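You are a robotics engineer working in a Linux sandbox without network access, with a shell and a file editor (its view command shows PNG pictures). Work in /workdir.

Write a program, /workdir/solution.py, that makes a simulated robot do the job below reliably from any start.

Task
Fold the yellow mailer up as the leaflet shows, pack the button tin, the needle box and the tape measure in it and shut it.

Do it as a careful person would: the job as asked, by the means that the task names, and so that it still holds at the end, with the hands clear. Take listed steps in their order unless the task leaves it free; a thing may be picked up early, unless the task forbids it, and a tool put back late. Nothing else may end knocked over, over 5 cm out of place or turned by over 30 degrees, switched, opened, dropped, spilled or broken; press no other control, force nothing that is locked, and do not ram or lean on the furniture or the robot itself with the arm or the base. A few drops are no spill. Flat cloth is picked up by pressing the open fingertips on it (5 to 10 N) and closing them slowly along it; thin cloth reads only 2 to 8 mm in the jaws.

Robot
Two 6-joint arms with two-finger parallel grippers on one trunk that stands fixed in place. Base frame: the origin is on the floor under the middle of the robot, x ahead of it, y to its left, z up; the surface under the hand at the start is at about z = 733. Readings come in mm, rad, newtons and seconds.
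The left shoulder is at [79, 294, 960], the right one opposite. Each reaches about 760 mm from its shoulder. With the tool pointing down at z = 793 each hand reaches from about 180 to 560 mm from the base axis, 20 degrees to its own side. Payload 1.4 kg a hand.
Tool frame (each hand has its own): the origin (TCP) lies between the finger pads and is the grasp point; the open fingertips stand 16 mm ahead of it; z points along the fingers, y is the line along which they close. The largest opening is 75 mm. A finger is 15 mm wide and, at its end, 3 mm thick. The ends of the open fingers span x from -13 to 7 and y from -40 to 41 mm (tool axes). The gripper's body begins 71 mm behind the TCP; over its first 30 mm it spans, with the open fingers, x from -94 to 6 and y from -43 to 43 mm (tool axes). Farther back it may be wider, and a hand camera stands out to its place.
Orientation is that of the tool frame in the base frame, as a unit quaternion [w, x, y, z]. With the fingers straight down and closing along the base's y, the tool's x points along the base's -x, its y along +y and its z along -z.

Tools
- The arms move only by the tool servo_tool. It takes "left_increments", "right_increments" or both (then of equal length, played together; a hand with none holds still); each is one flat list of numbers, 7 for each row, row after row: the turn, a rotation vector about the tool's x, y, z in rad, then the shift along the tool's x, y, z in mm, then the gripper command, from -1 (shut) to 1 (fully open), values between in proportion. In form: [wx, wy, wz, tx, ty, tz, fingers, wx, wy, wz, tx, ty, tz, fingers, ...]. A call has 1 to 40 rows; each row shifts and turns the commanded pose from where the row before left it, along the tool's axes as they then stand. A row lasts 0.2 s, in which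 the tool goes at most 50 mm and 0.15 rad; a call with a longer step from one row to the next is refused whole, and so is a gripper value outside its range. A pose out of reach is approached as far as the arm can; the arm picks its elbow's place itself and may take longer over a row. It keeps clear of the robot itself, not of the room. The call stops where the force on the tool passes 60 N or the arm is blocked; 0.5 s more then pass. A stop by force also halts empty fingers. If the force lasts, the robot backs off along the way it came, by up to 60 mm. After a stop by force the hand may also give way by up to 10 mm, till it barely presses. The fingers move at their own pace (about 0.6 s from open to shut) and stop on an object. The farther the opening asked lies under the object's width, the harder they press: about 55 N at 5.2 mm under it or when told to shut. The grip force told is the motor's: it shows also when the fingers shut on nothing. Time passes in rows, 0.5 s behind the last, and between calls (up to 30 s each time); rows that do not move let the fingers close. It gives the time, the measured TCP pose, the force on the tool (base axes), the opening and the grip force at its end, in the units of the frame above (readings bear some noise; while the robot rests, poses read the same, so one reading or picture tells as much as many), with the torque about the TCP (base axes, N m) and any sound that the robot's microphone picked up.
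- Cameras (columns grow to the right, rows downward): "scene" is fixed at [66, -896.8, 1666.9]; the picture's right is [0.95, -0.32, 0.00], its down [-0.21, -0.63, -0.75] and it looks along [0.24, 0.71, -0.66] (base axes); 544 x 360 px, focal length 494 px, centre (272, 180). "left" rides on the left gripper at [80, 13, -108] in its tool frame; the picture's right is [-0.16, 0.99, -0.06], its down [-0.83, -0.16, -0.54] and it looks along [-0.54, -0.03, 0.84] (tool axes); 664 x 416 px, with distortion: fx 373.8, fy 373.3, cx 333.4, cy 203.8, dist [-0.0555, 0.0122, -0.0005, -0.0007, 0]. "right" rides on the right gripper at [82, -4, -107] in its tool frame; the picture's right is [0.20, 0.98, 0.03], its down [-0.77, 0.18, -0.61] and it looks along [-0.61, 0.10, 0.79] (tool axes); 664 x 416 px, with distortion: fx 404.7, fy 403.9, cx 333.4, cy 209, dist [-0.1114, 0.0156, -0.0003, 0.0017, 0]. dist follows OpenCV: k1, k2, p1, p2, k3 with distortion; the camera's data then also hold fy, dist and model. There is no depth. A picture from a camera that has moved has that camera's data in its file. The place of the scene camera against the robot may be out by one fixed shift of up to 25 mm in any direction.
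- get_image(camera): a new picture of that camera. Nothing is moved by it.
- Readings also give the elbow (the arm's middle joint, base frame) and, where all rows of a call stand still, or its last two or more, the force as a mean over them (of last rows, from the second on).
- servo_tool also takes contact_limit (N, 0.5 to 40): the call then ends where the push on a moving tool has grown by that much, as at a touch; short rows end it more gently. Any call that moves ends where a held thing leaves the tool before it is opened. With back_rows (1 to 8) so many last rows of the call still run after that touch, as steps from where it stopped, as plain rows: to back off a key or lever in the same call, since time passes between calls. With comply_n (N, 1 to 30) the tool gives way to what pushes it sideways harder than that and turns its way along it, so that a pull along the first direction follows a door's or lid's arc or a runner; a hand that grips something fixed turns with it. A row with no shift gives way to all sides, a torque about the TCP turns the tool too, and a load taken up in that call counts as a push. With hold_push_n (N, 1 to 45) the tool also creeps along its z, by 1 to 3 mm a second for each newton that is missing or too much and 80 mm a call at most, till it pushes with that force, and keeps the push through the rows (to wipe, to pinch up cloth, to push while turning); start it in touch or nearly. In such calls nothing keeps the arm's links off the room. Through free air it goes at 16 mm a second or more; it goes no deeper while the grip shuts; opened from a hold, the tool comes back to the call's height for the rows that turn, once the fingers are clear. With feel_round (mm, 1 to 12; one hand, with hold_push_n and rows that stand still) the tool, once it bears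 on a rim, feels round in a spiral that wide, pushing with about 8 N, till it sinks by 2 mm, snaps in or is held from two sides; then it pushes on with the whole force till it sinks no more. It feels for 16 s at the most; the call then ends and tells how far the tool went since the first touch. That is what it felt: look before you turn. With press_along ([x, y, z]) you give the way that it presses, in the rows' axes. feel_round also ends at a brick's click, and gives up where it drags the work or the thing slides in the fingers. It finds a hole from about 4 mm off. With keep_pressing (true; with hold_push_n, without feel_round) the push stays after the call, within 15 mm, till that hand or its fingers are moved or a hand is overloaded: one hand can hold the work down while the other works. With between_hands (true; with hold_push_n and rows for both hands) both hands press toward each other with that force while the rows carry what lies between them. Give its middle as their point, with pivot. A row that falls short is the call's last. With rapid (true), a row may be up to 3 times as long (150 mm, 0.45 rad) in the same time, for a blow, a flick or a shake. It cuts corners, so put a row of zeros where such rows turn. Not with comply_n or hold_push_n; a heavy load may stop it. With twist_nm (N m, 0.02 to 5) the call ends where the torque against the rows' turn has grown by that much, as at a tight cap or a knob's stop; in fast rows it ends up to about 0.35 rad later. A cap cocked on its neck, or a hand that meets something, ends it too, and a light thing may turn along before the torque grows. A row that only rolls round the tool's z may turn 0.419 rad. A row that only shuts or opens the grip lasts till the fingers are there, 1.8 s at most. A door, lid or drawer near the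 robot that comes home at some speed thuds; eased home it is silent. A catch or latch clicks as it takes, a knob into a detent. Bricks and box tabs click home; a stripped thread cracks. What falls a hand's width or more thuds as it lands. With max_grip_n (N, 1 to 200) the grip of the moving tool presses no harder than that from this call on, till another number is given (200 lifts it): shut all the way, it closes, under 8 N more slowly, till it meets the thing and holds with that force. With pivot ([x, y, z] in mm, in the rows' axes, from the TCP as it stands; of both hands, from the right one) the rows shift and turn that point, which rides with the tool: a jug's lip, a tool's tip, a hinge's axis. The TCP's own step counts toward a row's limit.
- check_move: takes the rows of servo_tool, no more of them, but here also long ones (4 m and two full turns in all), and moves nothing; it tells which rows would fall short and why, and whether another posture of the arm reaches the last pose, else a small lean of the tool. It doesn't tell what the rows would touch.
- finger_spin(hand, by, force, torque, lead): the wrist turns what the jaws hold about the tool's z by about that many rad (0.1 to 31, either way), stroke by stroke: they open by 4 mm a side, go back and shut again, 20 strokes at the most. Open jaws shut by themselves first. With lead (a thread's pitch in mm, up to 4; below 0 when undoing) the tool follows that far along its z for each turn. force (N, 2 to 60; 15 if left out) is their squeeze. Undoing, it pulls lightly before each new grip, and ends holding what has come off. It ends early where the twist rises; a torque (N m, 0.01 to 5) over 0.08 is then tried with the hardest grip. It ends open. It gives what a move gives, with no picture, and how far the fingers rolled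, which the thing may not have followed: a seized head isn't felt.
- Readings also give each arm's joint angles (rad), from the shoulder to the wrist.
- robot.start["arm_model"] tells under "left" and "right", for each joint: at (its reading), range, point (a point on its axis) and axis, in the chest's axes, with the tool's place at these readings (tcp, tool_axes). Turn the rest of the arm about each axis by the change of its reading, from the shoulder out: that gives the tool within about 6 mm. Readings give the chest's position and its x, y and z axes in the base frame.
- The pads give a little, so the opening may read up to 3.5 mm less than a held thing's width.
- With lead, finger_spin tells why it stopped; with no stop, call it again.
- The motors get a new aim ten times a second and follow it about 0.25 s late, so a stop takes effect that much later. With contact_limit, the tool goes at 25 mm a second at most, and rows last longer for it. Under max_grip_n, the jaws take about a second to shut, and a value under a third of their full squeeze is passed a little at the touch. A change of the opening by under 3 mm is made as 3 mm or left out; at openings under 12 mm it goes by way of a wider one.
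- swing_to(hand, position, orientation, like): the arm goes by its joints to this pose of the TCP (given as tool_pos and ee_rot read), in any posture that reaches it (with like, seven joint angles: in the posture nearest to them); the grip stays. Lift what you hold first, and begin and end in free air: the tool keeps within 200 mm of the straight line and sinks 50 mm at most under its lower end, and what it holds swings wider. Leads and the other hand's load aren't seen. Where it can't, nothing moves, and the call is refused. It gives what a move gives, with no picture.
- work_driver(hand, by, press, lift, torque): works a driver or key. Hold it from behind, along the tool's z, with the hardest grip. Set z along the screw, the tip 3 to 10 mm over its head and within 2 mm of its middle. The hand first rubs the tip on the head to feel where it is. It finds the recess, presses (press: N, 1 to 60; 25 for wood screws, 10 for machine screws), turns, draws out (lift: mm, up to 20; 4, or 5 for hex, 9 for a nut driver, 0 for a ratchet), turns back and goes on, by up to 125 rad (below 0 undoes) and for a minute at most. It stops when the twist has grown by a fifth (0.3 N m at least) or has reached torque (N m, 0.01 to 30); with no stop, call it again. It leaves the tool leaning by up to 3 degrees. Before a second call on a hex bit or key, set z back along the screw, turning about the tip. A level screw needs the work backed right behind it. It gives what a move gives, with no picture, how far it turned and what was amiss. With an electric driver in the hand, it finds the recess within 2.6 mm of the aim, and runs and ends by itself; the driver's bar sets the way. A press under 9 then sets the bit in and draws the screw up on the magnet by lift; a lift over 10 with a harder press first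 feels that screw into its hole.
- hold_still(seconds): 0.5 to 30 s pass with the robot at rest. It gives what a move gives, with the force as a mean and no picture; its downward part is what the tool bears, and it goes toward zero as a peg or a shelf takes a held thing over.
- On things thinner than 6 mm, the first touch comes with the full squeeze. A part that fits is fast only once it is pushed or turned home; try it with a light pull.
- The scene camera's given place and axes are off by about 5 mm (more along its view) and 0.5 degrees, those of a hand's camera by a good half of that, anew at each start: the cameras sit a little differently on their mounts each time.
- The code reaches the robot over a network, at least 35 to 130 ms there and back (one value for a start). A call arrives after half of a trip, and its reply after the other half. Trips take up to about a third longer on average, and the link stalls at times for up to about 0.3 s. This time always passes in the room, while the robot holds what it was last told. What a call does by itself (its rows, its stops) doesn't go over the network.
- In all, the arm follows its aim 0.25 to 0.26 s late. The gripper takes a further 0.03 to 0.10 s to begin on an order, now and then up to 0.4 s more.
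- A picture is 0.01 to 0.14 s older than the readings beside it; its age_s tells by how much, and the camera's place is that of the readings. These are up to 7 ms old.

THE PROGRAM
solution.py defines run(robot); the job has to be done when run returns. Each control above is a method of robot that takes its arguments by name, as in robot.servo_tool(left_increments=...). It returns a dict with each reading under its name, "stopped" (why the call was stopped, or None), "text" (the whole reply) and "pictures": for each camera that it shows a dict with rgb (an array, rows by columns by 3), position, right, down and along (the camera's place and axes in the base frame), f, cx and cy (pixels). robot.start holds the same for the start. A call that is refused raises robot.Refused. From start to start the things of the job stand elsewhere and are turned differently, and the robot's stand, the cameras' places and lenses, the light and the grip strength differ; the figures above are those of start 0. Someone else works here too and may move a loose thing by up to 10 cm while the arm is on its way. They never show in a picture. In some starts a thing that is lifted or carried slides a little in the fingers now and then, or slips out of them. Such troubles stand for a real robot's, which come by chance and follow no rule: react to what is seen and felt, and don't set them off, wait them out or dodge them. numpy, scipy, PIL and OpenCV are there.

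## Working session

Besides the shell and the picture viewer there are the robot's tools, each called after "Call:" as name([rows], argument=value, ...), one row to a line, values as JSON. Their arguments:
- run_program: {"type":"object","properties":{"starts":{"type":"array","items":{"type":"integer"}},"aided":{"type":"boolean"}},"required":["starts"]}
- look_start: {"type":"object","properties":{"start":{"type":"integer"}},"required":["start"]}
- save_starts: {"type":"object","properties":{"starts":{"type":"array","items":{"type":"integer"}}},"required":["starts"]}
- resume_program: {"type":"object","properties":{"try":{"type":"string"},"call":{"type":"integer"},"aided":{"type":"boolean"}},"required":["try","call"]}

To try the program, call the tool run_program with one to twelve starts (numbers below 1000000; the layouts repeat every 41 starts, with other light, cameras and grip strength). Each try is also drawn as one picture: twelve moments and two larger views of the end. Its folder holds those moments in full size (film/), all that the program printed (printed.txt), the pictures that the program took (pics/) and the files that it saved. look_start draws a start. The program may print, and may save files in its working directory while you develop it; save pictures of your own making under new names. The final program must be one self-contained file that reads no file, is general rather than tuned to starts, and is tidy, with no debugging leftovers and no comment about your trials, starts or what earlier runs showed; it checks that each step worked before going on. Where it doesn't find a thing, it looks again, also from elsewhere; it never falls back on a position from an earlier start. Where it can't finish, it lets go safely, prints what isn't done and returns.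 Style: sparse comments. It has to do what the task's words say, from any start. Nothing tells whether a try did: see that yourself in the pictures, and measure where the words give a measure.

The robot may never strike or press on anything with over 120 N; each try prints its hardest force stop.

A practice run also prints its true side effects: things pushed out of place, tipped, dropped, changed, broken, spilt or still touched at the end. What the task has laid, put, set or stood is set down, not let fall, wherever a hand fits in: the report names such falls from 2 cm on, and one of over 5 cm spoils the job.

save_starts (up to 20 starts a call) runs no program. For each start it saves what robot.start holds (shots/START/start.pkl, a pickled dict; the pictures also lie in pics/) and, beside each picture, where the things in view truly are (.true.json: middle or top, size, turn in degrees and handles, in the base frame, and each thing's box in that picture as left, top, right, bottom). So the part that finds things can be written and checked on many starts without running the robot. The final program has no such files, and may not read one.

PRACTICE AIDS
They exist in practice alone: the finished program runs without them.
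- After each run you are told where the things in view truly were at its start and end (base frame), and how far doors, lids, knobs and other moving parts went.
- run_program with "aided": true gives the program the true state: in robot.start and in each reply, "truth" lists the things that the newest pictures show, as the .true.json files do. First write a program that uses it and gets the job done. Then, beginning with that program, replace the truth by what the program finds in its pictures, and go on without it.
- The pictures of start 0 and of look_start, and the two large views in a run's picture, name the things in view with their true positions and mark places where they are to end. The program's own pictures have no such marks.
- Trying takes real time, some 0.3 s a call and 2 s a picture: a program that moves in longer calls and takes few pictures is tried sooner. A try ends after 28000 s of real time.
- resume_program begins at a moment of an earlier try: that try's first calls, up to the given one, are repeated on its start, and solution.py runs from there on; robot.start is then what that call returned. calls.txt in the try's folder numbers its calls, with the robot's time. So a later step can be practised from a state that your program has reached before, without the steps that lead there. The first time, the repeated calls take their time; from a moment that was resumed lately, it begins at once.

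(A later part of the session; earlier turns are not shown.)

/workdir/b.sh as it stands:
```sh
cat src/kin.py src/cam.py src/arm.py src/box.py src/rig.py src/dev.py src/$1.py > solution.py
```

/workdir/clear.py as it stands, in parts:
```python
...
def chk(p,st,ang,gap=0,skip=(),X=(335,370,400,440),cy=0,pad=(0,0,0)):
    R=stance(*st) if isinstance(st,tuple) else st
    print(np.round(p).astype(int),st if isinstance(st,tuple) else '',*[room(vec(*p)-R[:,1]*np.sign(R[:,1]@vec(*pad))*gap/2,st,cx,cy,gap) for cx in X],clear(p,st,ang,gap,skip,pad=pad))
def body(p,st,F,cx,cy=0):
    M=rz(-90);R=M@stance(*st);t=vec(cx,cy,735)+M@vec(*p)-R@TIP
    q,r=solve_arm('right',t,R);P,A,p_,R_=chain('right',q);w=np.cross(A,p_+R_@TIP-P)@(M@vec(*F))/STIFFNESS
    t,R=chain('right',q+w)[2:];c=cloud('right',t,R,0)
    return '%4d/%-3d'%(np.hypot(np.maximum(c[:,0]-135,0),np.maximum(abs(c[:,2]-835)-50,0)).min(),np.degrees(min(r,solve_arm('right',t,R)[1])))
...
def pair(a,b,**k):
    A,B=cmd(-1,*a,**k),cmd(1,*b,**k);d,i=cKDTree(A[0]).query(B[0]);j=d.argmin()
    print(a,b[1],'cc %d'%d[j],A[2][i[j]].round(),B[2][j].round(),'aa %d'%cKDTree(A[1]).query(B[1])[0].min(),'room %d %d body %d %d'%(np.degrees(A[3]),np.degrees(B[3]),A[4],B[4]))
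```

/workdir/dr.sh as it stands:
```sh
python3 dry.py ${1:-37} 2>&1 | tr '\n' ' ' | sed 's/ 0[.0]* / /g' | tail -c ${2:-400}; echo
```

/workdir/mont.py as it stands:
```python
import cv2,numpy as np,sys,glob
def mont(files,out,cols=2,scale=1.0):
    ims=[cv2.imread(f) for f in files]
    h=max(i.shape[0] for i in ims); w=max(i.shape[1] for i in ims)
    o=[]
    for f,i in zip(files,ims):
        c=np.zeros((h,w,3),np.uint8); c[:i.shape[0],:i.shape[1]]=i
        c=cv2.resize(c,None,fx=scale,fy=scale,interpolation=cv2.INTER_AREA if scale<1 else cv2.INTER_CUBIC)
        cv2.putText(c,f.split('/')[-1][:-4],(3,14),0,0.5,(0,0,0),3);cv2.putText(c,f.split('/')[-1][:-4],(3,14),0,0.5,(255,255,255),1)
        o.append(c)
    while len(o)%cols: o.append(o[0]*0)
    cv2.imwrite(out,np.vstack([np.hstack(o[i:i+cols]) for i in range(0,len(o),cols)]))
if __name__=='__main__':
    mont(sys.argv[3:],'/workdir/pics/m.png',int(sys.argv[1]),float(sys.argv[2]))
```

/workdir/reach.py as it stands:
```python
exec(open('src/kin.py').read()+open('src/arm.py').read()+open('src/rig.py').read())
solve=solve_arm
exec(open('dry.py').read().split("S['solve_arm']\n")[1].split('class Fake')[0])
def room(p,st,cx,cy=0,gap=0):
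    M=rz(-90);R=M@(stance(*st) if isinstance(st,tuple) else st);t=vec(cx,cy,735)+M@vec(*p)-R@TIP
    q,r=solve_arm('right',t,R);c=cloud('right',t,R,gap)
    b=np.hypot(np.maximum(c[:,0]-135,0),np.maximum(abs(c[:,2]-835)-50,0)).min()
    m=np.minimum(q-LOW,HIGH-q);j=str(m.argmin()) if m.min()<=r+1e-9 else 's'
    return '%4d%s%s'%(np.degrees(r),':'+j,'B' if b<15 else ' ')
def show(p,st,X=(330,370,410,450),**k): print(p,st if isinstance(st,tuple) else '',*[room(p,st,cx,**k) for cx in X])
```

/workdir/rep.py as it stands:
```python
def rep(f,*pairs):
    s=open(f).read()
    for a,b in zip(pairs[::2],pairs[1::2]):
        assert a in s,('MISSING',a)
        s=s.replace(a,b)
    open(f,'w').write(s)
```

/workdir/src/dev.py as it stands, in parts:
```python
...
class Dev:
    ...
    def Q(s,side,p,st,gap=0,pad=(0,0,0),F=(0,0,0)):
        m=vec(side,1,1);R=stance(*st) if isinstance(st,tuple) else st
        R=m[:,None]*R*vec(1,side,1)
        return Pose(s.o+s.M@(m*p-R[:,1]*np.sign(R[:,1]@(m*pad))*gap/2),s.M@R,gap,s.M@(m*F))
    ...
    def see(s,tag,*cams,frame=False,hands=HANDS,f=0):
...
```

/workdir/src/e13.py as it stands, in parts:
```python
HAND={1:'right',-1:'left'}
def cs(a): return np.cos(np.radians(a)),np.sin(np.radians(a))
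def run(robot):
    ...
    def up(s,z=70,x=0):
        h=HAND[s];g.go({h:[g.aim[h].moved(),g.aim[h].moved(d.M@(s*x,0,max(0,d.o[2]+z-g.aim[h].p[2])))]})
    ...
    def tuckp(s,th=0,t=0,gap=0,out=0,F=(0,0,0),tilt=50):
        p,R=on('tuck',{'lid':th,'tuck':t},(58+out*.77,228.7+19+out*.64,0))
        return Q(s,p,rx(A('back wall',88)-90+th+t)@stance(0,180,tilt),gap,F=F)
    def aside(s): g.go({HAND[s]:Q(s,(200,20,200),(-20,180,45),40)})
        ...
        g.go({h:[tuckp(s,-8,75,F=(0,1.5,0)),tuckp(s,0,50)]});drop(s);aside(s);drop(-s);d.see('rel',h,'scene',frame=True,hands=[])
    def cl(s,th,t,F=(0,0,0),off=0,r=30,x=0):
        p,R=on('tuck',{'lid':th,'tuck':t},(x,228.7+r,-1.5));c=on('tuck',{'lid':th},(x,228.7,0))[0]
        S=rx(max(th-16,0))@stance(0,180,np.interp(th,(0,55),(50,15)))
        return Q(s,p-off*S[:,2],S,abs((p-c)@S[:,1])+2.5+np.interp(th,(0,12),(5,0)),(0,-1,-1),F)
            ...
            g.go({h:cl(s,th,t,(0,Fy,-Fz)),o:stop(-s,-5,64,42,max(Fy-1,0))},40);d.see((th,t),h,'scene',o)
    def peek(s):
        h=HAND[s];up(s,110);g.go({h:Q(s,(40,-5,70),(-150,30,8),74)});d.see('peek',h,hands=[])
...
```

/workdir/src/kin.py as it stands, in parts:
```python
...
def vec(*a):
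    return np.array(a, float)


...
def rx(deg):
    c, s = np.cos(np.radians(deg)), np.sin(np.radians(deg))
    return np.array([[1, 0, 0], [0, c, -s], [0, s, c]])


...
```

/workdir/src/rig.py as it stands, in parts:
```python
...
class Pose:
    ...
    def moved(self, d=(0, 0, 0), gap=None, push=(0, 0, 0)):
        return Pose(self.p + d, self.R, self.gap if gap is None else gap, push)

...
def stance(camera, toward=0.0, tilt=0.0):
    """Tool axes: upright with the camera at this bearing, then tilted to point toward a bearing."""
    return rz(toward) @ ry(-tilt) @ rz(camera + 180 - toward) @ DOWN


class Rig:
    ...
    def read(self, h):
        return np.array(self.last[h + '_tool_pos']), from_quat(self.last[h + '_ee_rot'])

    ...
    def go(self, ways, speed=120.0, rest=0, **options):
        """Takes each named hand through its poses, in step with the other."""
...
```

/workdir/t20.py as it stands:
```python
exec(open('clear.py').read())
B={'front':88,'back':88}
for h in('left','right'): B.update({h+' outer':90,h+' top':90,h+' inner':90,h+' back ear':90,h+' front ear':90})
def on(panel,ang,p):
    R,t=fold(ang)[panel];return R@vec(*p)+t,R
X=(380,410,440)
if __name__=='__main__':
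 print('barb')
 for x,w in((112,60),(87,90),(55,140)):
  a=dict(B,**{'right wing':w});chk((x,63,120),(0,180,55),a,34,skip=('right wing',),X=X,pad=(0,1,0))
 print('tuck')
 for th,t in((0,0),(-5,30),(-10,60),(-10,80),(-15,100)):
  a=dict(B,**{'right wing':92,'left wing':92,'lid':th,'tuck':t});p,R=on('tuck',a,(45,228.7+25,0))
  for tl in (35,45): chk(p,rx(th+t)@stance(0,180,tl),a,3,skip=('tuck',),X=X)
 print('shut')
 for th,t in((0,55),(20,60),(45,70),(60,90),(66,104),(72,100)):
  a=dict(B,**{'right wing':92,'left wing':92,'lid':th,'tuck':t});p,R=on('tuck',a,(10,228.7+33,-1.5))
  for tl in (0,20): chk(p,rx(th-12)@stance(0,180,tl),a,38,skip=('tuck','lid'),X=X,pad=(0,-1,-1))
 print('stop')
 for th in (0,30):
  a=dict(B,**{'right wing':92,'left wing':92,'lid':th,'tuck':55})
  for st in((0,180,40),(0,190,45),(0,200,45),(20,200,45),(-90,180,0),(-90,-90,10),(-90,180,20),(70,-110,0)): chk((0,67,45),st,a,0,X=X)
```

Call:
resume_program(try="055_start37", call=399, aided=true)

```text
start 37: the program ran to its end; ended at 595 s after 60 calls; force stops 0; side effects: mk box right roll is still touched; mk box lid is still touched; picture: runs/060_start37/film.png
truly, at the start (base frame, mm): yellow mailer middle [350.0, -85.0, 741.0], turned -92.0 degrees; button tin middle [355.0, 258.0, 751.0], turned 73.0 degrees; yellow mailer inside top [354.0, -86.0, 742.0], turned -92.0 degrees; needle box middle [380.0, -393.0, 750.0], turned -5.0 degrees; tape measure middle [513.0, 229.0, 748.0], turned -30.0 degrees; yellow mailer left front ear middle [268.0, 38.0, 741.0], turned to -0.0 degrees (shut 90.0, open 0.0); yellow mailer left wall top middle [355.0, 71.0, 741.0], turned to 0.0 degrees (shut 90.0, open 0.0); yellow mailer left outer wall middle [354.0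, 41.0, 741.0], turned to -0.0 degrees (shut 90.0, open 0.0); yellow mailer left inner wall middle [356.0, 102.0, 741.0], turned to 0.0 degrees (shut 90.0, open 0.0); yellow mailer right front ear middle [261.0, -203.0, 741.0], turned to -0.0 degrees (shut 90.0, open 0.0); yellow mailer right outer wall middle [346.0, -211.0, 741.0], turned to -0.0 degrees (shut 90.0, open 0.0); yellow mailer front wall middle [264.0, -83.0, 741.0], turned to 0.0 degrees (shut 90.0, open 0.0); yellow mailer right wall top middle [345.0, -242.0, 741.0], turned to 0.0 degrees (shut 90.0, open 0.0); yellow mailer right inner wall middle [344.0, -272.0, 741.0], turned to 0.0 degrees (shut 90.0, open 0.0); yellow mailer left back ear middle [439.0, 33.0, 741.0], turned to 0.0 degrees (shut 90.0, open 0.0); yellow mailer right back ear middle [431.0, -209.0, 741.0], turned to 0.0 degrees (shut 90.0, open 0.0)
truly, at the end (base frame, mm): yellow mailer middle [266.0, 109.0, 741.0], turned -130.0 degrees; button tin middle [355.0, 258.0, 751.0], turned 73.0 degrees; yellow mailer inside top [269.0, 107.0, 742.0], turned -130.0 degrees; needle box middle [380.0, -393.0, 750.0], turned -5.0 degrees; tape measure middle [513.0, 229.0, 748.0], turned -30.0 degrees; yellow mailer back wall middle [311.0, 72.0, 768.0], turned to 91.4 degrees (shut 90.0, open 0.0); yellow mailer lid middle [289.0, 90.0, 846.0], turned to 27.0 degrees (shut 90.0, open 0.0); yellow mailer left lid wing middle [332.0, 169.0, 838.0], turned to 88.0 degrees (shut 90.0, open 0.0); yellow mailer left wall top middle [328.0, 182.0, 796.0], turned to 93.5 degrees (shut 90.0, open 0.0); yellow mailer tuck flap middle [251.0, 122.0, 903.0], turned to 45.1 degrees (shut 90.0, open 0.0); yellow mailer left outer wall middle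 [330.0, 185.0, 769.0], turned to 89.5 degrees (shut 90.0, open 0.0); yellow mailer front wall middle [221.0, 147.0, 768.0], turned to 90.1 degrees (shut 90.0, open 0.0); leaflet middle [738.0, -145.0, 872.0], turned -90.0 degrees
truly, parts that move: yellow mailer left front ear turns from 90 (shut) to 0 (open) degrees: -0 at the start, -0 to 89.5 on the way, 89.5 at the end; yellow mailer left wall top turns from 90 (shut) to 0 (open) degrees: 0 at the start, 0 to 93.5 on the way, 93.5 at the end; yellow mailer left outer wall turns from 90 (shut) to 0 (open) degrees: -0 at the start, -0 to 89.5 on the way, 89.5 at the end; yellow mailer left inner wall turns from 90 (shut) to 0 (open) degrees: 0 at the start, 0 to 85.7 on the way, 85.7 at the end; yellow mailer right front ear turns from 90 (shut) to 0 (open) degrees: -0 at the start, -0 to 89.5 on the way, 89.5 at the end; yellow mailer right outer wall turns from 90 (shut) to 0 (open) degrees: -0 at the start, -0 to 89.5 on the way, 89.5 at the end; yellow mailer front wall turns from 90 (shut) to 0 (open) degrees: 0 at the start, 0 to 90.1 on the way, 90.1 at the end; yellow mailer right wall top turns from 90 (shut) to 0 (open) degrees: 0 at the start, 0 to 91.7 on the way, 91.6 at the end
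a | LlidW=113 | box (-35,-31,2) -111 0 | l e(-1,2,2) F(-2,-1,1) g2 r e(8,-7,-21) F(0,-2,2) g39
b | LlidW=114 | box (-37,-32,3) -112 0 | l e(-1,2,2) F(0,0,1) g2 r e(11,-11,-30) F(1,1,2) g39
c | LlidW=88 | box (-33,-33,2) -112 0 | l e(-1,1,-1) F(0,-6,0) g0 r e(11,-11,-31) F(1,1,0) g39
(12, 100) | lid=2 | box (-37,-46,2) -113 0 | r e(14,-10,-28) F(0,0,-1) g31
(24, 100) | lid=3 | box (-46,-69,2) -118 0 | r e(15,-10,-25) F(-2,4,0) g31
(34, 100) |  | box (-62,-94,2) -123 0 | r e(15,-11,-20) F(-1,1,2) g31
stop | lid=2 | box (-64,-96,2) -123 0 | l e(-2,2,2) F(-1,-3,0) g0 r e(15,-11,-21) F(-1,1,0) g31
CK lower(1,) 433
(48, 102) | lid=18 | box (-71,-102,2) -124 0 | l e(-3,-10,-2) F(1,6,-1) g0 r e(0,4,4) F(1,1,5) g31
(58, 104) | lid=20 | box (-96,-139,2) -130 0 | l e(-3,-17,-3) F(-2,-6,2) g0 r e(-4,6,2) F(1,0,3) g28
(64, 105) | lid=17 | box (-107,-151,2) -132 0 | l e(-3,-20,-3) F(1,3,-2) g0 r e(12,-1,-11) F(-1,0,3) g28
(68, 105) | lid=19 | box (-111,-152,2) -132 0 | l e(-3,-23,-4) F(0,-1,0) g0 r e(12,1,-9) F(1,0,2) g28
(72, 103) | lid=24 | box (-114,-153,2) -131 0 | l e(-3,-23,-4) F(0,0,0) g0 r e(12,4,-4) F(4,0,3) g28
(75, 100) | lid=27 | box (-118,-153,2) -130 0 | l e(-3,-21,-4) F(-1,-3,0) g0 r e(10,8,0) F(1,2,4) g31
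CK shut(1,) 459
```

```bash
cd /workdir && python3 mont.py 3 0.7 $(ls runs/060*/pics/*.png | head -6)
```

```text
(no output)
```

View /workdir/pics/m.png

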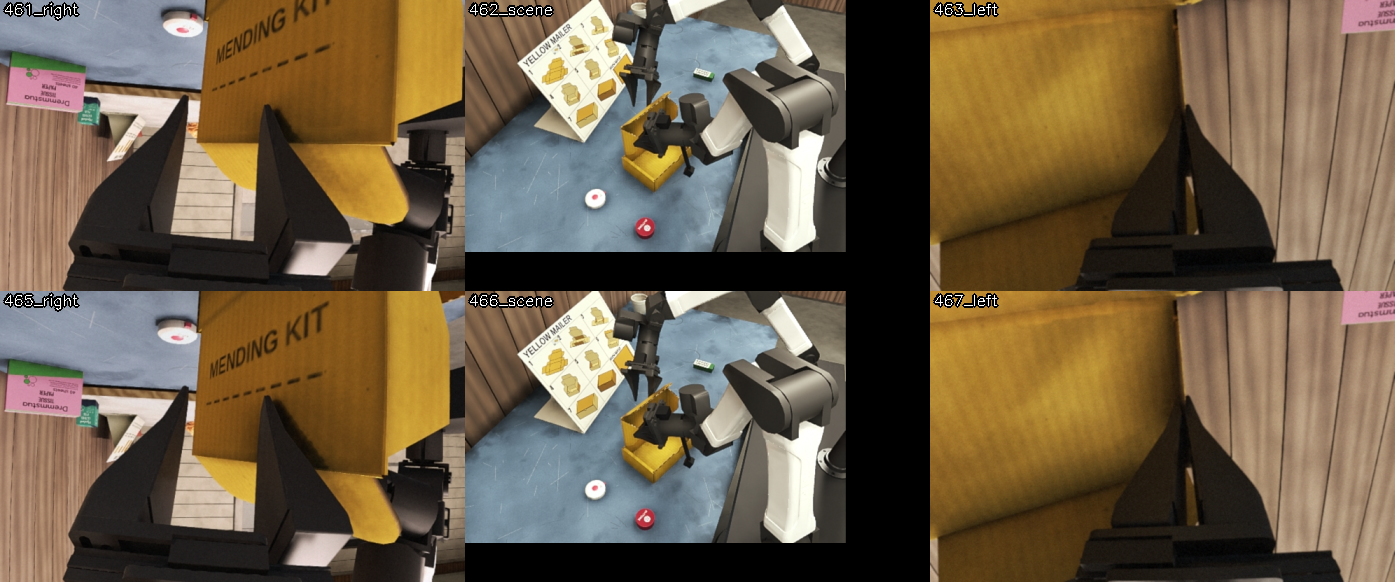

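```bash
cd /workdir
cat clear.py; cat t21.py | head -30
```

```text
exec(open('reach.py').read()+open('src/box.py').read())
from scipy.spatial import cKDTree
np.set_printoptions(precision=1,suppress=True,linewidth=200)
PTS={}
for k,(_,_,_,o) in PANELS.items():
    c=o[:,:2].astype('f4');g=[(x,y,0) for x in np.arange(c[:,0].min(),c[:,0].max(),4) for y in np.arange(c[:,1].min(),c[:,1].max(),4) if cv2.pointPolygonTest(c,(float(x),float(y)),False)>0]
    g+=[a+(b-a)*t for a,b in zip(o,np.roll(o,1,0)) for t in np.linspace(0,1,int(np.linalg.norm(a-b)/2)+2)]
    PTS[k]=np.array(g)
def bx(X,lo,hi):
    d=np.maximum(vec(*lo)-X,X-vec(*hi));return np.linalg.norm(np.maximum(d,0),axis=1)+np.minimum(d.max(1),0)
def sdf(X,gap):
    x,y,z=X.T;y=abs(y)-gap/2
    t=np.interp(-z,[-16,5,50,71],[2.5,7,25,25]);xb=np.interp(-z,[-16,32,48],[-6,-50,-92])
    d=np.stack([z-16,-71-z,x-6,(xb-x)*.72,-y,(y-t)*.95],1)
    f=np.linalg.norm(np.maximum(d,0),axis=1)+np.minimum(d.max(1),0)
    return dict(fin=f,body=bx(X,(-94,-43,-101),(6,43,-71)),wrist=bx(X,(-76,-32,-200),(-12,32,-100)),cam=bx(X,(0,-15,-135),(101,15,-107)))
def clear(p,st,ang,gap=0,skip=(),lim=8,pad=(0,0,0)):
    R=stance(*st) if isinstance(st,tuple) else st;t=vec(*p)-R[:,1]*np.sign(R[:,1]@vec(*pad))*gap/2-R@TIP;o={}
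    for k,(A,b) in fold(ang).items():
        X=(PTS[k]@A.T+b-t)@R
        if k in skip: X=X[X[:,2]<0]
        if len(X):
          for n,d in sdf(X,gap).items():
            if d.min()-1.5<lim:o[k+'/'+n]=round(d.min()-1.5)
    M=rz(-90);c=cloud('right',vec(400,0,735)+M@t,M@R,gap);c=c[((c-vec(400,0,735)-M@t)@M@R)[:,2]<-10]
    if c[:,2].min()-735<lim:o['table']=round(c[:,2].min()-735)
    return o
def cs(a): return np.cos(np.radians(a)),np.sin(np.radians(a))
def chk(p,st,ang,gap=0,skip=(),X=(335,370,400,440),cy=0,pad=(0,0,0)):
    R=stance(*st) if isinstance(st,tuple) else st
    print(np.round(p).astype(int),st if isinstance(st,tuple) else '',*[room(vec(*p)-R[:,1]*np.sign(R[:,1]@vec(*pad))*gap/2,st,cx,cy,gap) for cx in X],clear(p,st,ang,gap,skip,pad=pad))
def body(p,st,F,cx,cy=0):
    M=rz(-90);R=M@stance(*st);t=vec(cx,cy,735)+M@vec(*p)-R@TIP
    q,r=solve_arm('right',t,R);P,A,p_,R_=chain('right',q);w=np.cross(A,p_+R_@TIP-P)@(M@vec(*F))/STIFFNESS
    t,R=chain('right',q+w)[2:];c=cloud('right',t,R,0)
    return '%4d/%-3d'%(np.hypot(np.maximum(c[:,0]-135,0),np.maximum(abs(c[:,2]-835)-50,0)).min(),np.degrees(min(r,solve_arm('right',t,R)[1])))
def cmd(s,p,st,F,gap=0,cx=437,cy=0):
    h='right' if s>0 else 'left';m=vec(s,1,1);M=rz(-90);R=M@(m[:,None]*(stance(*st) if isinstance(st,tuple) else st)*vec(1,s,1));t=vec(cx,cy,735)+M@(m*p)-R@TIP
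    q,r=solve_arm(h,t,R);P,A,p_,R_=chain(h,q);w=np.cross(A,p_+R_@TIP-P)@(M@(m*F))/STIFFNESS
    t2,R2=chain(h,q+w)[2:];c=cloud(h,t2,R2,gap)
    return c,cloud(h,t,R,gap),(c-t2)@R2,min(r,solve_arm(h,t2,R2)[1]),np.hypot(np.maximum(c[:,0]-135,0),np.maximum(abs(c[:,2]-835)-50,0)).min()
def pair(a,b,**k):
    A,B=cmd(-1,*a,**k),cmd(1,*b,**k);d,i=cKDTree(A[0]).query(B[0]);j=d.argmin()
    print(a,b[1],'cc %d'%d[j],A[2][i[j]].round(),B[2][j].round(),'aa %d'%cKDTree(A[1]).query(B[1])[0].min(),'room %d %d body %d %d'%(np.degrees(A[3]),np.degrees(B[3]),A[4],B[4]))
__name__='x';exec(open('t20.py').read())
for l,tl in((60,72),(55,65),(55,78)):
 for t in (46,75,105):
  a=dict(B,**{'right wing':88,'left wing':88,'tuck':t});p,R=on('right wing',a,(87+29,114+l,0))
  chk(p,(-88,92,tl),a,3,skip=('right wing',),X=X)
```

```bash
cd /workdir && cat t20.py | head -12; cat reach.py; cat > t22.py <<'E'
__name__='x';exec(open('t20.py').read())
X=(380,400,430)
for cam,name in((0,'hinge'),(180,'tip')):
 for tau in (50,62,72):
  print(name,tau)
  for th,t in((0,0),(10,50),(10,80),(10,100),(55,55),(55,70)):
    a=dict(B,**{'right wing':88,'left wing':88,'tuck':t,'lid':th});p,R=on('tuck',a,(63,228.7+24,0))
    chk(p,rx(th+t)@stance(cam,180,tau),a,3,skip=('tuck',),X=X)
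E
python3 t22.py
```

```text
exec(open('clear.py').read())
B={'front':88,'back':88}
for h in('left','right'): B.update({h+' outer':90,h+' top':90,h+' inner':90,h+' back ear':90,h+' front ear':90})
def on(panel,ang,p):
    R,t=fold(ang)[panel];return R@vec(*p)+t,R
X=(380,410,440)
if __name__=='__main__':
 print('barb')
 for x,w in((112,60),(87,90),(55,140)):
  a=dict(B,**{'right wing':w});chk((x,63,120),(0,180,55),a,34,skip=('right wing',),X=X,pad=(0,1,0))
 print('tuck')
 for th,t in((0,0),(-5,30),(-10,60),(-10,80),(-15,100)):
exec(open('src/kin.py').read()+open('src/arm.py').read()+open('src/rig.py').read())
solve=solve_arm
exec(open('dry.py').read().split("S['solve_arm']\n")[1].split('class Fake')[0])
def room(p,st,cx,cy=0,gap=0):
    M=rz(-90);R=M@(stance(*st) if isinstance(st,tuple) else st);t=vec(cx,cy,735)+M@vec(*p)-R@TIP
    q,r=solve_arm('right',t,R);c=cloud('right',t,R,gap)
    b=np.hypot(np.maximum(c[:,0]-135,0),np.maximum(abs(c[:,2]-835)-50,0)).min()
    m=np.minimum(q-LOW,HIGH-q);j=str(m.argmin()) if m.min()<=r+1e-9 else 's'
    return '%4d%s%s'%(np.degrees(r),':'+j,'B' if b<15 else ' ')
def show(p,st,X=(330,370,410,450),**k): print(p,st if isinstance(st,tuple) else '',*[room(p,st,cx,**k) for cx in X])
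hinge 50
[ 63  66 195]    41:4    39:3    34:3  {'tuck/fin': -1}
[ 63  25 183]    19:2    23:2    29:2  {'tuck/fin': -1}
[ 63  21 171]   -26:3   -21:3   -15:3  {'tuck/fin': -1}
[ 63  22 163]   -52:3   -47:3   -40:3  {'tuck/fin': -1, 'right wing/fin': -2}
[ 63 -54 118]   -73:3B  -69:3B  -62:3B {'tuck/fin': -1}
[ 63 -51 112]   -76:3   -73:3   -67:3  {'tuck/fin': -1, 'table': -39}
hinge 62
[ 63  66 195]    29:4    28:4    28:4  {'tuck/fin': -1}
[ 63  25 183]    19:2    24:2    30:2  {'tuck/fin': -1}
[ 63  21 171]   -23:3   -18:3   -12:3  {'tuck/fin': -1}
[ 63  22 163]   -47:3   -42:3   -35:3  {'tuck/fin': -1, 'right wing/fin': -1}
[ 63 -54 118]   -71:3B  -66:3B  -58:3  {'tuck/fin': -1}
[ 63 -51 112]   -74:3   -70:3   -63:3  {'tuck/fin': -1, 'table': -21}
hinge 72
[ 63  66 195]    19:4    18:4    18:4  {'tuck/fin': -1}
[ 63  25 183]    22:2    27:2    28:4  {'tuck/fin': -1}
[ 63  21 171]   -18:3   -14:3    -8:3  {'tuck/fin': -1}
[ 63  22 163]   -39:3   -35:3   -28:3  {'tuck/fin': -1, 'right wing/fin': 0}
[ 63 -54 118]   -65:3B  -59:3B  -51:3  {'tuck/fin': -1}
[ 63 -51 112]   -69:3   -64:3   -57:3  {'tuck/fin': -1, 'table': -3}
tip 50
[ 63  66 195]    12:5    13:5    14:5  {'tuck/fin': -1}
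[ 63  25 183]    19:5    19:5    20:5  {'tuck/fin': -1}
[ 63  21 171]   -16:3   -11:3    -6:3  {'tuck/fin': -1}
[ 63  22 163]   -41:3   -36:3   -30:3  {'tuck/fin': -1, 'right wing/fin': -2}
[ 63 -54 118]   -67:3B  -61:3   -53:3  {'tuck/fin': -1}
[ 63 -51 112]   -75:3   -70:3   -63:3  {'tuck/fin': -1, 'table': -5}
tip 62
[ 63  66 195]    10:5    11:5    12:5  {'tuck/fin': 0}
[ 63  25 183]    19:5    19:5    20:5  {'tuck/fin': 0}
[ 63  21 171]    -9:3    -5:3     0:3  {'tuck/fin': 0, 'right wing/fin': 5}
[ 63  22 163]   -31:3   -27:3   -21:3  {'tuck/fin': 0, 'right wing/fin': -1}
[ 63 -54 118]   -56:3   -50:3   -43:3  {'tuck/fin': 0}
[ 63 -51 112]   -65:3   -61:3   -54:3  {'tuck/fin': 0, 'right wing/fin': 8}
tip 72
[ 63  66 195]     5:5     6:5     7:5  {'lid/fin': 6, 'tuck/fin': 0}
[ 63  25 183]    18:5    18:5    19:5  {'lid/fin': 6, 'tuck/fin': 0, 'right wing/fin': 8}
[ 63  21 171]    -3:3     0:3     5:3  {'lid/fin': 6, 'tuck/fin': 0, 'right wing/fin': 3}
[ 63  22 163]   -21:3   -18:3   -12:3  {'lid/fin': 4, 'tuck/fin': 0, 'right wing/fin': -1}
[ 63 -54 118]   -45:3   -40:3   -33:3  {'lid/fin': 6, 'tuck/fin': 0, 'right wing/fin': 7}
[ 63 -51 112]   -55:3   -50:3   -44:3  {'lid/fin': 6, 'tuck/fin': 0, 'right wing/fin': 4}
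```

```bash
cd /workdir && cat > t22.py <<'E'
__name__='x';exec(open('t20.py').read())
X=(380,400,430)
for cy in (0,50):
 for tau in (84,90):
  print(cy,tau)
  for th,t in((0,0),(8,50),(8,80),(8,100),(55,50)):
    a=dict(B,**{'right wing':88,'left wing':88,'tuck':t,'lid':th});p,R=on('tuck',a,(66,228.7+19,0))
    chk(p,rx(th+t)@stance(0,180,tau),a,3,skip=('tuck',),X=X,cy=cy)
print('straddle')
for cam,tilt in((-55,50),(-60,45),(-50,58)):
 for th in (50,70,90):
  a=dict(B,back=90,**{'right wing':88,'left wing':88,'tuck':100,'lid':th});S=stance(cam,180,tilt);j=S[:,1]*np.sign(S[1,1])*74
  p=vec(-j[0],60.5-j[1],58+(j[1]-1.5)*np.tan(np.radians(90-th)))
  chk(p,S,a,74,X=X,pad=(0,-1,0));print('    back finger',p+j)
print('push')
for st in((-20,150,45),(0,150,45),(0,160,50),(-10,140,40)):
 for th,t in((55,50),(55,80),(60,106),(72,106)):
  a=dict(B,back=90,**{'right wing':88,'left wing':88,'tuck':t,'lid':th});p,R=on('tuck',a,(0,228.7+33,-5))
  chk(p,st,a,0,X=X,skip=('tuck',))
 print([body(p,st,(0,7,-2),x) for x in X])
E
python3 t22.py
```

```text
0 84
[ 66  66 190]     8:4     8:4     7:4  {'tuck/fin': 0}
[ 66  33 181]    14:4    13:4    12:4  {'tuck/fin': 0}
[ 66  30 172]    -8:3    -4:3     0:3  {'tuck/fin': 0, 'right wing/fin': 5}
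[ 66  31 165]   -22:3   -18:3   -13:3  {'tuck/fin': 0, 'right wing/fin': 0}
[ 66 -49 121]   -49:3   -43:3   -35:3  {'tuck/fin': 0}
0 90
[ 66  66 190]     5:4     5:4     4:4  {'tuck/fin': 0}
[ 66  33 181]     2:3     5:3     6:4  {'tuck/fin': 0}
[ 66  30 172]    -6:3    -2:3     2:3  {'tuck/fin': 0, 'right wing/fin': 4}
[ 66  31 165]   -10:3    -6:3     0:3  {'tuck/fin': 0, 'right wing/fin': -1}
[ 66 -49 121]   -38:3   -32:3   -24:3  {'tuck/fin': 0}
50 84
[ 66  66 190]    14:4    13:4    13:4  {'tuck/fin': 0}
[ 66  33 181]    14:3    17:3    20:4  {'tuck/fin': 0}
[ 66  30 172]    -6:3    -2:3     2:3  {'tuck/fin': 0, 'right wing/fin': 5}
[ 66  31 165]   -17:3   -13:3    -7:3  {'tuck/fin': 0, 'right wing/fin': 0}
[ 66 -49 121]   -41:3   -36:3   -29:3  {'tuck/fin': 0}
50 90
[ 66  66 190]    12:4    12:4    11:4  {'tuck/fin': 0}
[ 66  33 181]     4:3     7:3    11:3  {'tuck/fin': 0}
[ 66  30 172]    -4:3     0:3     4:3  {'tuck/fin': 0, 'right wing/fin': 4}
[ 66  31 165]    -7:3    -4:3     1:3  {'tuck/fin': 0, 'right wing/fin': -1}
[ 66 -49 121]   -33:3   -28:3   -21:3  {'tuck/fin': 0}
straddle
[-39  18  92]    44:4    44:4    43:4  {'back/fin': -4, 'lid/fin': -4, 'lid/cam': 3, 'right wing/cam': 4}
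    back finger [ 0.  60.5 45.9]
[-39  18  73]    44:4    44:4    43:4  {'back/fin': -4, 'lid/fin': -4}
    back finger [ 0.  60.5 26.5]
[-39  18  58]    44:4    44:4    43:4  {'base/fin': 5, 'back/fin': -4, 'back/body': 3, 'lid/fin': -4, 'lid/body': 3}
    back finger [ 0.  60.5 11.6]
[-45  24  88]    49:4    48:4    37:s  {'back/fin': -4, 'lid/fin': -4, 'lid/cam': -2, 'tuck/cam': 1, 'right wing/cam': 1}
    back finger [ 0.  60.5 42.5]
[-45  24  71]    49:4    48:4    38:s  {'back/fin': -4, 'lid/fin': -4}
    back finger [ 0.  60.5 25.6]
[-45  24  58]    49:4    48:4    38:s  {'base/fin': 6, 'back/fin': -4, 'lid/fin': -4}
    back finger [ 0.  60.5 12.7]
[-30  13  97]    37:4    36:4    36:4  {'back/fin': -4, 'lid/fin': -3}
    back finger [ 0.  60.5 48.6]
[-30  13  75]    37:4    36:4    36:4  {'back/fin': -4, 'back/body': 8, 'lid/fin': -4, 'lid/body': 8}
    back finger [ 0.  60.5 26.7]
[-30  13  58]    37:4    36:4    36:4  {'base/fin': 2, 'back/fin': -4, 'back/body': -5, 'lid/fin': -1, 'lid/body': -5, 'right outer/body': 3, 'right top/body': 2, 'right inner/body': 2, 'right back ear/body': 3, 'right wing/body': 0}
    back finger [ 0.  60.5  9.9]
push
[  0 -68 119] (-20, 150, 45)   38:2    41:2    46:2  {}
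[  0 -62 102] (-20, 150, 45)   37:2    40:2    46:2  {}
[  0 -53  83] (-20, 150, 45)   37:2    40:2    46:2  {'lid/fin': 7, 'tuck/fin': 7}
[  0 -56  59] (-20, 150, 45)   35:2    38:2    44:2  {'front/fin': 3, 'lid/fin': 1, 'tuck/fin': 1}
[' 122/35 ', ' 138/38 ', ' 159/44 ']
[  0 -68 119] (0, 150, 45)   36:2    39:2    44:2  {}
[  0 -62 102] (0, 150, 45)   35:2    38:2    44:2  {}
[  0 -53  83] (0, 150, 45)   35:2    38:2    44:2  {'tuck/fin': 6}
[  0 -56  59] (0, 150, 45)   33:2    36:2    42:2  {'front/fin': 2, 'lid/fin': 5, 'tuck/fin': 4}
[' 108/33 ', ' 124/36 ', ' 146/42 ']
[  0 -68 119] (0, 160, 50)   33:2    36:2    42:2  {}
[  0 -62 102] (0, 160, 50)   32:2    36:2    42:2  {}
[  0 -53  83] (0, 160, 50)   33:2    36:2    42:2  {'lid/fin': 6, 'tuck/fin': 5}
[  0 -56  59] (0, 160, 50)   31:2    35:2    41:2  {'front/fin': 1, 'lid/fin': -1, 'tuck/fin': -1}
[' 114/31 ', ' 128/35 ', ' 152/41 ']
[  0 -68 119] (-10, 140, 40)   42:2    45:2    50:2  {}
[  0 -62 102] (-10, 140, 40)   41:2    44:2    49:2  {}
[  0 -53  83] (-10, 140, 40)   41:2    44:2    49:2  {}
[  0 -56  59] (-10, 140, 40)   39:2    42:2    47:2  {'front/fin': 3, 'lid/fin': 6, 'tuck/fin': 5}
[' 114/39 ', ' 129/42 ', ' 154/47 ']
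```

```bash
cd /workdir && python3 - <<'E'
s=open('src/e13.py').read()
a=s.index("    def cl(s,th,t");b=s.index("    def peek(s)")
s=s[:a]+'''    def tp(s,th,t,k=1,off=0,help=0,r=33):
        p,R=on('tuck',{'lid':th,'tuck':t},(0,228.7+r,-1.5));n=R[:,2];S=stance(-10,140,40);c,sn=cs(t)
        N=np.clip(5.7*(t-45),0,250)/r;T=(min(8.7*th,165+th)-help-N*(r+114.7*c))/114.7/sn
        return Q(s,p-n*(off+abs(n@S)@(6,2.5,0)),S,0,F=k*(N*n+T*R[:,1]))
    def straddle(s,th,N=0,B=0,off=0,gap=68):
        S=stance(-50,180,56);j=S[:,1]*np.sign(S[1,1])*gap;c,sn=cs(th);n=vec(0,c,sn)
        y=60.5+6*abs(S[1,0])-j[1];z=56.5+(1.5+6*abs(S[:,0]@n)-(y-59)*c)/sn
        return Q(s,vec(-j[0],y+off,z+off),S,gap,(0,-1,0),-N*n-vec(0,B,0))
    def lower(s):
        h,o=HAND[s],HAND[-s];up(-s,100,30);aside(-s)
        g.go({h:[tuckp(s,0,45,gap=40,out=60),tuckp(s,0,45,gap=40)]});g.go({h:tuckp(s,0,45)},rest=3)
        g.go({h:[tuckp(s,0,45,F=(0,0,-6)),tuckp(s,15,45,F=(0,0,-5)),tuckp(s,29,45,F=(0,0,-3.5))]},50);d.see('a',h,'scene')
        g.go({o:[tp(-s,29,45,0,50),tp(-s,29,45,0,10)]});g.go({o:tp(-s,29,45,0).moved(push=(0,0,-2))},30);d.see('b',o,'scene')
        g.go({h:tuckp(s,29,45)});g.go({h:[tuckp(s,29,45,gap=30)]*2+[tuckp(s,29,45,gap=30).moved(W(s,70,0,0))]});d.see('c',o,'scene')
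        g.go({h:straddle(s,55,off=25).moved(W(s,190,0,50))})
        for th,t in((35,56),(45,57),(55,58)):
            g.go({o:tp(-s,th,t)},50);d.see((th,t),h,'scene',o,hands=[o])
        g.go({h:[straddle(s,55,off=25),straddle(s,55,off=6)]});d.see('str',h,'scene',o)
    def shut(s):
        h,o=HAND[s],HAND[-s]
        for th,t,M in((55,58,0),(55,72,0),(55,86,20),(56,98,100),(58,107,170),(64,107,190),(70,106,200),(75,102,220)):
            p=tp(-s,th,t,help=M);N=M/45
            g.go({o:p,h:straddle(s,th,N,max(0,(d.M.T@p.push)[1]-N*cs(th)[0]-.5))},40);d.see((th,t),h,'scene',o)
'''+s[b:]
open('src/e13.py','w').write(s)
E
sh b.sh e13; sh dr.sh 37 400
```

```text
 0.2 0 0     0.2 13.999999999999998 0     0.2 13.999999999999998 0     0.2 0 0     0.2 0 0     0.2 0 0     0.2 0 0     0.2 35.0 0 <lock(-1,)> ; 0 0 0 0 <seat(-1,)> ; <free()> ; <wing(1,)> ; <wing(-1,)> ; <tuck(1,)> ; c {'cc': 34}; <lower(1,)> ; (55, 86) {'cc': 18}; (56, 98) {'cc': 1}; (58, 107) {'cc': 2, 'ca': 15}; (64, 107) {'cc': 1}; (70, 106) {'cc': 1}; (75, 102) {'cc': 2}; <shut(1,)> ; end ;  
```

```bash
cd /workdir && cat > t22.py <<'E'
__name__='x';exec(open('t20.py').read())
def strad(x,th,st,N,Bk,gap=68):
    S=stance(*st);j=S[:,1]*np.sign(S[1,1])*gap;c,sn=cs(th);n=vec(0,c,sn)
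    y=60.5+6*abs(S[1,0])-j[1];z=56.5+(1.5+6*abs(S[:,0]@n)-(y-59)*c)/sn
    return (vec(x-j[0],y,z)+j/2).round(),st,(-N*n-vec(0,Bk,0)).round(),gap
for st in((-10,140,40),(-20,140,55),(-40,140,50),(-60,140,50),(-90,140,40)):
  for xa,xb in((0,0),(15,15)):
    pair(((xa,-53,83),st,(0,7.3,-2)),strad(xb,60,(-50,180,56),4,4.5),cx=420)
  a=dict(B,back=90,**{'right wing':88,'left wing':88,'tuck':106,'lid':68});p,R=on('tuck',a,(0,228.7+33,-7));chk(p,st,a,0,skip=('tuck',))
E
python3 t22.py
```

```text
((0, -53, 83), (-10, 140, 40), (0, 7.3, -2)) (-50, 180, 56) cc 0 [-11.  -0.  11.] [ -6.  53. -34.] aa 55 room 47 36 body 162 206
((15, -53, 83), (-10, 140, 40), (0, 7.3, -2)) (-50, 180, 56) cc 18 [-6.  0. 16.] [-18.  45. -14.] aa 64 room 45 35 body 162 206
[  0 -58  67] (-10, 140, 40)   33:2    37:2    42:2    49:2  {}
((0, -53, 83), (-20, 140, 55), (0, 7.3, -2)) (-50, 180, 56) cc 4 [-6. -2. 16.] [ -4.  49. -24.] aa 60 room 32 36 body 118 206
((15, -53, 83), (-20, 140, 55), (0, 7.3, -2)) (-50, 180, 56) cc 25 [ 6. -3. 16.] [-15.  39.   6.] aa 64 room 30 35 body 117 206
[  0 -58  67] (-20, 140, 55)   19:2    23:2    28:2    35:2  {}
((0, -53, 83), (-40, 140, 50), (0, 7.3, -2)) (-50, 180, 56) cc 1 [-6.  2. 16.] [-13.  49. -24.] aa 52 room 38 36 body 131 206
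((15, -53, 83), (-40, 140, 50), (0, 7.3, -2)) (-50, 180, 56) cc 21 [-6. -3. 16.] [-22.  43.  -9.] aa 62 room 36 35 body 131 206
[  0 -58  67] (-40, 140, 50)   23:2    28:2    33:2    40:2  {'front/fin': 8, 'lid/fin': 4, 'tuck/fin': 4}
((0, -53, 83), (-60, 140, 50), (0, 7.3, -2)) (-50, 180, 56) cc 1 [-6. -2. 16.] [-13.  49. -24.] aa 50 room 38 36 body 112 206
((15, -53, 83), (-60, 140, 50), (0, 7.3, -2)) (-50, 180, 56) cc 20 [ 6. -2. 16.] [-15.  40.   1.] aa 61 room 36 35 body 113 206
[  0 -58  67] (-60, 140, 50)   22:2B   28:2    33:2    41:2  {'front/fin': 8, 'lid/fin': -1, 'tuck/fin': -2}
((0, -53, 83), (-90, 140, 40), (0, 7.3, -2)) (-50, 180, 56) cc 1 [-11.  -0.  11.] [-23.  49. -24.] aa 43 room 47 36 body 108 206
((15, -53, 83), (-90, 140, 40), (0, 7.3, -2)) (-50, 180, 56) cc 15 [-6. -2. 16.] [-29.  43.  -9.] aa 58 room 45 35 body 108 206
[  0 -58  67] (-90, 140, 40)   30:2B   36:2    41:2    49:2  {'lid/fin': -7, 'tuck/fin': -7}
```

```bash
cd /workdir && python3 - <<'E'
s=open('t22.py').read().split('for st in')[0]
s+='''for st in((-10,140,40),(-10,115,45),(0,110,55),(10,120,50)):
  for gap in (68,50):
    pair(((15,-53,83),st,(0,7.3,-2)),strad(15,60,(-50,180,56),4*68/gap,4,gap),cx=420)
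  a=dict(B,back=90,**{'right wing':88,'left wing':88,'tuck':106,'lid':68});p,R=on('tuck',a,(0,228.7+33,-7));chk(p,st,a,0,skip=('tuck',))
  a.update(tuck=45,lid=29);p,R=on('tuck',a,(0,228.7+33,-7));chk(p,st,a,0,skip=('tuck',))
'''
open('t22.py','w').write(s)
E
python3 t22.py
```

```text
((15, -53, 83), (-10, 140, 40), (0, 7.3, -2)) (-50, 180, 56) cc 18 [-6.  0. 16.] [-18.  45. -14.] aa 64 room 45 35 body 162 206
((15, -53, 83), (-10, 140, 40), (0, 7.3, -2)) (-50, 180, 56) cc 35 [-6.  3. 16.] [-29.  38. -19.] aa 76 room 45 36 body 162 204
[  0 -58  67] (-10, 140, 40)   33:2    37:2    42:2    49:2  {}
[  0 -26 173] (-10, 140, 40)   49:2    54:2    58:2    66:2  {}
((15, -53, 83), (-10, 115, 45), (0, 7.3, -2)) (-50, 180, 56) cc 22 [-6. -3. 16.] [-1. 43. -9.] aa 64 room 44 35 body 117 206
((15, -53, 83), (-10, 115, 45), (0, 7.3, -2)) (-50, 180, 56) cc 39 [-6. -3. 16.] [-12.  38. -19.] aa 77 room 44 36 body 117 204
[  0 -58  67] (-10, 115, 45)   38:2    40:2    43:2    48:2  {'front/fin': 8}
[  0 -26 173] (-10, 115, 45)   50:2    53:2    56:2    62:2  {}
((15, -53, 83), (0, 110, 55), (0, 7.3, -2)) (-50, 180, 56) cc 24 [-6. -2. 16.] [ 6. 40.  1.] aa 65 room 37 35 body 68 206
((15, -53, 83), (0, 110, 55), (0, 7.3, -2)) (-50, 180, 56) cc 42 [-6. -2. 16.] [-1. 34. -9.] aa 78 room 37 36 body 68 204
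[  0 -58  67] (0, 110, 55)   35:2B   36:2B   38:2    42:2  {'front/fin': 8}
[  0 -26 173] (0, 110, 55)   43:2    45:2    48:2    52:2  {'tuck/fin': 8}
((15, -53, 83), (10, 120, 50), (0, 7.3, -2)) (-50, 180, 56) cc 25 [-6. -2. 16.] [ 1. 40.  1.] aa 64 room 36 35 body 89 206
((15, -53, 83), (10, 120, 50), (0, 7.3, -2)) (-50, 180, 56) cc 42 [-6.  0. 16.] [-10.  36. -14.] aa 77 room 36 36 body 89 204
[  0 -58  67] (10, 120, 50)   30:2B   33:2    35:2    40:2  {}
[  0 -26 173] (10, 120, 50)   41:2    44:2    47:2    52:2  {}
```

```bash
cd /workdir && python3 - <<'E'
from rep import rep
rep('src/e13.py',"(0,228.7+r,-1.5));n=R[:,2];S=stance(-10,140,40)","(12,228.7+r,-1.5));n=R[:,2];S=stance(-10,120,45)",
"off=0,gap=68):\n        S=stance(-50,180,56)","off=0,gap=54):\n        S=stance(-54,180,57)","vec(-j[0],y+off,z+off)","vec(15-j[0],y+off,z+off)","N=M/45","N=M/35")
E
sh b.sh e13; sh dr.sh 37 250
```

```text
998 0     0.2 0 0     0.2 0 0     0.2 0 0     0.2 0 0     0.2 35.0 0 <lock(-1,)> ; 0 0 0 0 <seat(-1,)> ; <free()> ; <wing(1,)> ; <wing(-1,)> ; <tuck(1,)> ; b {'cc': 32, 'ca': 13}; c {'cc': 13}; <lower(1,)> ; (75, 102) {'cc': 34}; <shut(1,)> ; end ;  
```

```bash
cd /workdir && python3 - <<'E'
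from rep import rep
rep('src/e13.py',"S=stance(-10,120,45)","S=stance(-10,np.interp(th+t,(90,150),(160,120)),45)")
E
sh b.sh e13; sh dr.sh 37 150
```

```text
35.0 0 <lock(-1,)> ; 0 0 0 0 <seat(-1,)> ; <free()> ; <wing(1,)> ; <wing(-1,)> ; <tuck(1,)> ; <lower(1,)> ; (75, 102) {'cc': 34}; <shut(1,)> ; end ;  
```

Call:
resume_program(try="055_start37", call=399, aided=true)

```text
start 37: the program crashed; ended at 571 s after 12 calls; force stops 0; side effects: mk box flap is still touched; picture: runs/061_start37/film.png
truly, at the start (base frame, mm): yellow mailer middle [350.0, -85.0, 741.0], turned -92.0 degrees; button tin middle [355.0, 258.0, 751.0], turned 73.0 degrees; yellow mailer inside top [354.0, -86.0, 742.0], turned -92.0 degrees; needle box middle [380.0, -393.0, 750.0], turned -5.0 degrees; tape measure middle [513.0, 229.0, 748.0], turned -30.0 degrees; yellow mailer left front ear middle [268.0, 38.0, 741.0], turned to -0.0 degrees (shut 90.0, open 0.0); yellow mailer left wall top middle [355.0, 71.0, 741.0], turned to 0.0 degrees (shut 90.0, open 0.0); yellow mailer left outer wall middle [354.0, 41.0, 741.0], turned to -0.0 degrees (shut 90.0, open 0.0); yellow mailer left inner wall middle [356.0, 102.0, 741.0], turned to 0.0 degrees (shut 90.0, open 0.0); yellow mailer right front ear middle [261.0, -203.0, 741.0], turned to -0.0 degrees (shut 90.0, open 0.0); yellow mailer right outer wall middle [346.0, -211.0, 741.0], turned to -0.0 degrees (shut 90.0, open 0.0); yellow mailer front wall middle [264.0, -83.0, 741.0], turned to 0.0 degrees (shut 90.0, open 0.0); yellow mailer right wall top middle [345.0, -242.0, 741.0], turned to 0.0 degrees (shut 90.0, open 0.0); yellow mailer right inner wall middle [344.0, -272.0, 741.0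], turned to 0.0 degrees (shut 90.0, open 0.0); yellow mailer left back ear middle [439.0, 33.0, 741.0], turned to 0.0 degrees (shut 90.0, open 0.0); yellow mailer right back ear middle [431.0, -209.0, 741.0], turned to 0.0 degrees (shut 90.0, open 0.0)
truly, at the end (base frame, mm): yellow mailer middle [428.0, 4.0, 741.0], turned -85.0 degrees; button tin middle [355.0, 258.0, 751.0], turned 73.0 degrees; yellow mailer inside top [432.0, 5.0, 742.0], turned -85.0 degrees; needle box middle [380.0, -393.0, 750.0], turned -5.0 degrees; tape measure middle [513.0, 229.0, 748.0], turned -30.0 degrees; yellow mailer tuck flap middle [413.0, 3.0, 906.0], turned to 48.9 degrees (shut 90.0, open 0.0); yellow mailer right lid wing middle [449.0, -82.0, 840.0], turned to 88.6 degrees (shut 90.0, open 0.0); yellow mailer lid middle [461.0, 7.0, 848.0], turned to 24.0 degrees (shut 90.0, open 0.0); yellow mailer left lid wing middle [435.0, 93.0, 840.0], turned to 88.1 degrees (shut 90.0, open 0.0); yellow mailer right wall top middle [436.0, -91.0, 796.0], turned to 91.7 degrees (shut 90.0, open 0.0); yellow mailer right inner wall middle [435.0, -87.0, 769.0], turned to 87.6 degrees (shut 90.0, open 0.0); yellow mailer right front ear middle [403.0, -93.0, 767.0], turned to 89.5 degrees (shut 90.0, open 0.0); yellow mailer right outer wall middle [436.0, -94.0, 769.0], turned to 89.5 degrees (shut 90.0, open 0.0); yellow mailer left wall top middle [420.0, 99.0, 796.0], turned to 93.5 degrees (shut 90.0, open 0.0); yellow mailer front wall middle [369.0, -1.0, 768.0], turned to 90.1 degrees (shut 90.0, open 0.0); yellow mailer left inner wall middle [421.0, 95.0, 768.0], turned to 85.7 degrees (shut 90.0, open 0.0)
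truly, parts that move: yellow mailer left front ear turns from 90 (shut) to 0 (open) degrees: -0 at the start, -0 to 89.5 on the way, 89.5 at the end; yellow mailer left wall top turns from 90 (shut) to 0 (open) degrees: 0 at the start, 0 to 93.5 on the way, 93.5 at the end; yellow mailer left outer wall turns from 90 (shut) to 0 (open) degrees: -0 at the start, -0 to 89.5 on the way, 89.5 at the end; yellow mailer left inner wall turns from 90 (shut) to 0 (open) degrees: 0 at the start, 0 to 85.7 on the way, 85.7 at the end; yellow mailer right front ear turns from 90 (shut) to 0 (open) degrees: -0 at the start, -0 to 89.5 on the way, 89.5 at the end; yellow mailer right outer wall turns from 90 (shut) to 0 (open) degrees: -0 at the start, -0 to 89.5 on the way, 89.5 at the end; yellow mailer front wall turns from 90 (shut) to 0 (open) degrees: 0 at the start, 0 to 90.1 on the way, 90.1 at the end; yellow mailer right wall top turns from 90 (shut) to 0 (open) degrees: 0 at the start, 0 to 91.7 on the way, 91.7 at the end
a | b=91 lid=24 tuck=49 | box (1,-1,2) -85 0 | l e(-2,1,1) F(0,-1,0) g38 r e(0,-1,1) F(0,0,6) g2
b |  | box (1,-1,2) -85 0 | l e(1,7,4) F(-2,-2,3) g0 r e(-1,-1,1) F(1,0,4) g2
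Traceback (most recent call last):
  File "solution.py", line 589, in run
    d.step(lower,1)
    ~~~~~~^^^^^^^^^
  File "solution.py", line 384, in step
    f(*a);s.done.append(name);s.ck(name)
    ~^^^^
  File "solution.py", line 543, in lower
    g.go({h:tuckp(s,29,45)});g.go({h:[tuckp(s,29,45,gap=30)]*2+[tuckp(s,29,45,gap=30).moved(W(s,70,0,0))]});d.see('c',o,'scene')
    ~~~~^^^^^^^^^^^^^^^^^^^^
  File "solution.py", line 301, in go
    self.play({h: p[1:] + p[-1:] * rest for h, p in paths.items()}, **options)
    ~~~~~~~~~^^^^^^^^^^^^^^^^^^^^^^^^^^^^^^^^^^^^^^^^^^^^^^^^^^^^^^^^^^^^^^^^^
  File "solution.py", line 280, in play
    self.last = self.robot.servo_tool(**rows, **options)
                ~~~~~~~~~~~~~~~~~~~~~^^^^^^^^^^^^^^^^^^^
  File "solution.py", line 338, in f
    return getattr(s.r,k)(**kw)
           ~~~~~~~~~~~~~~^^^^^^
Refused: row 1 steps farther than a row can; nothing moved
```

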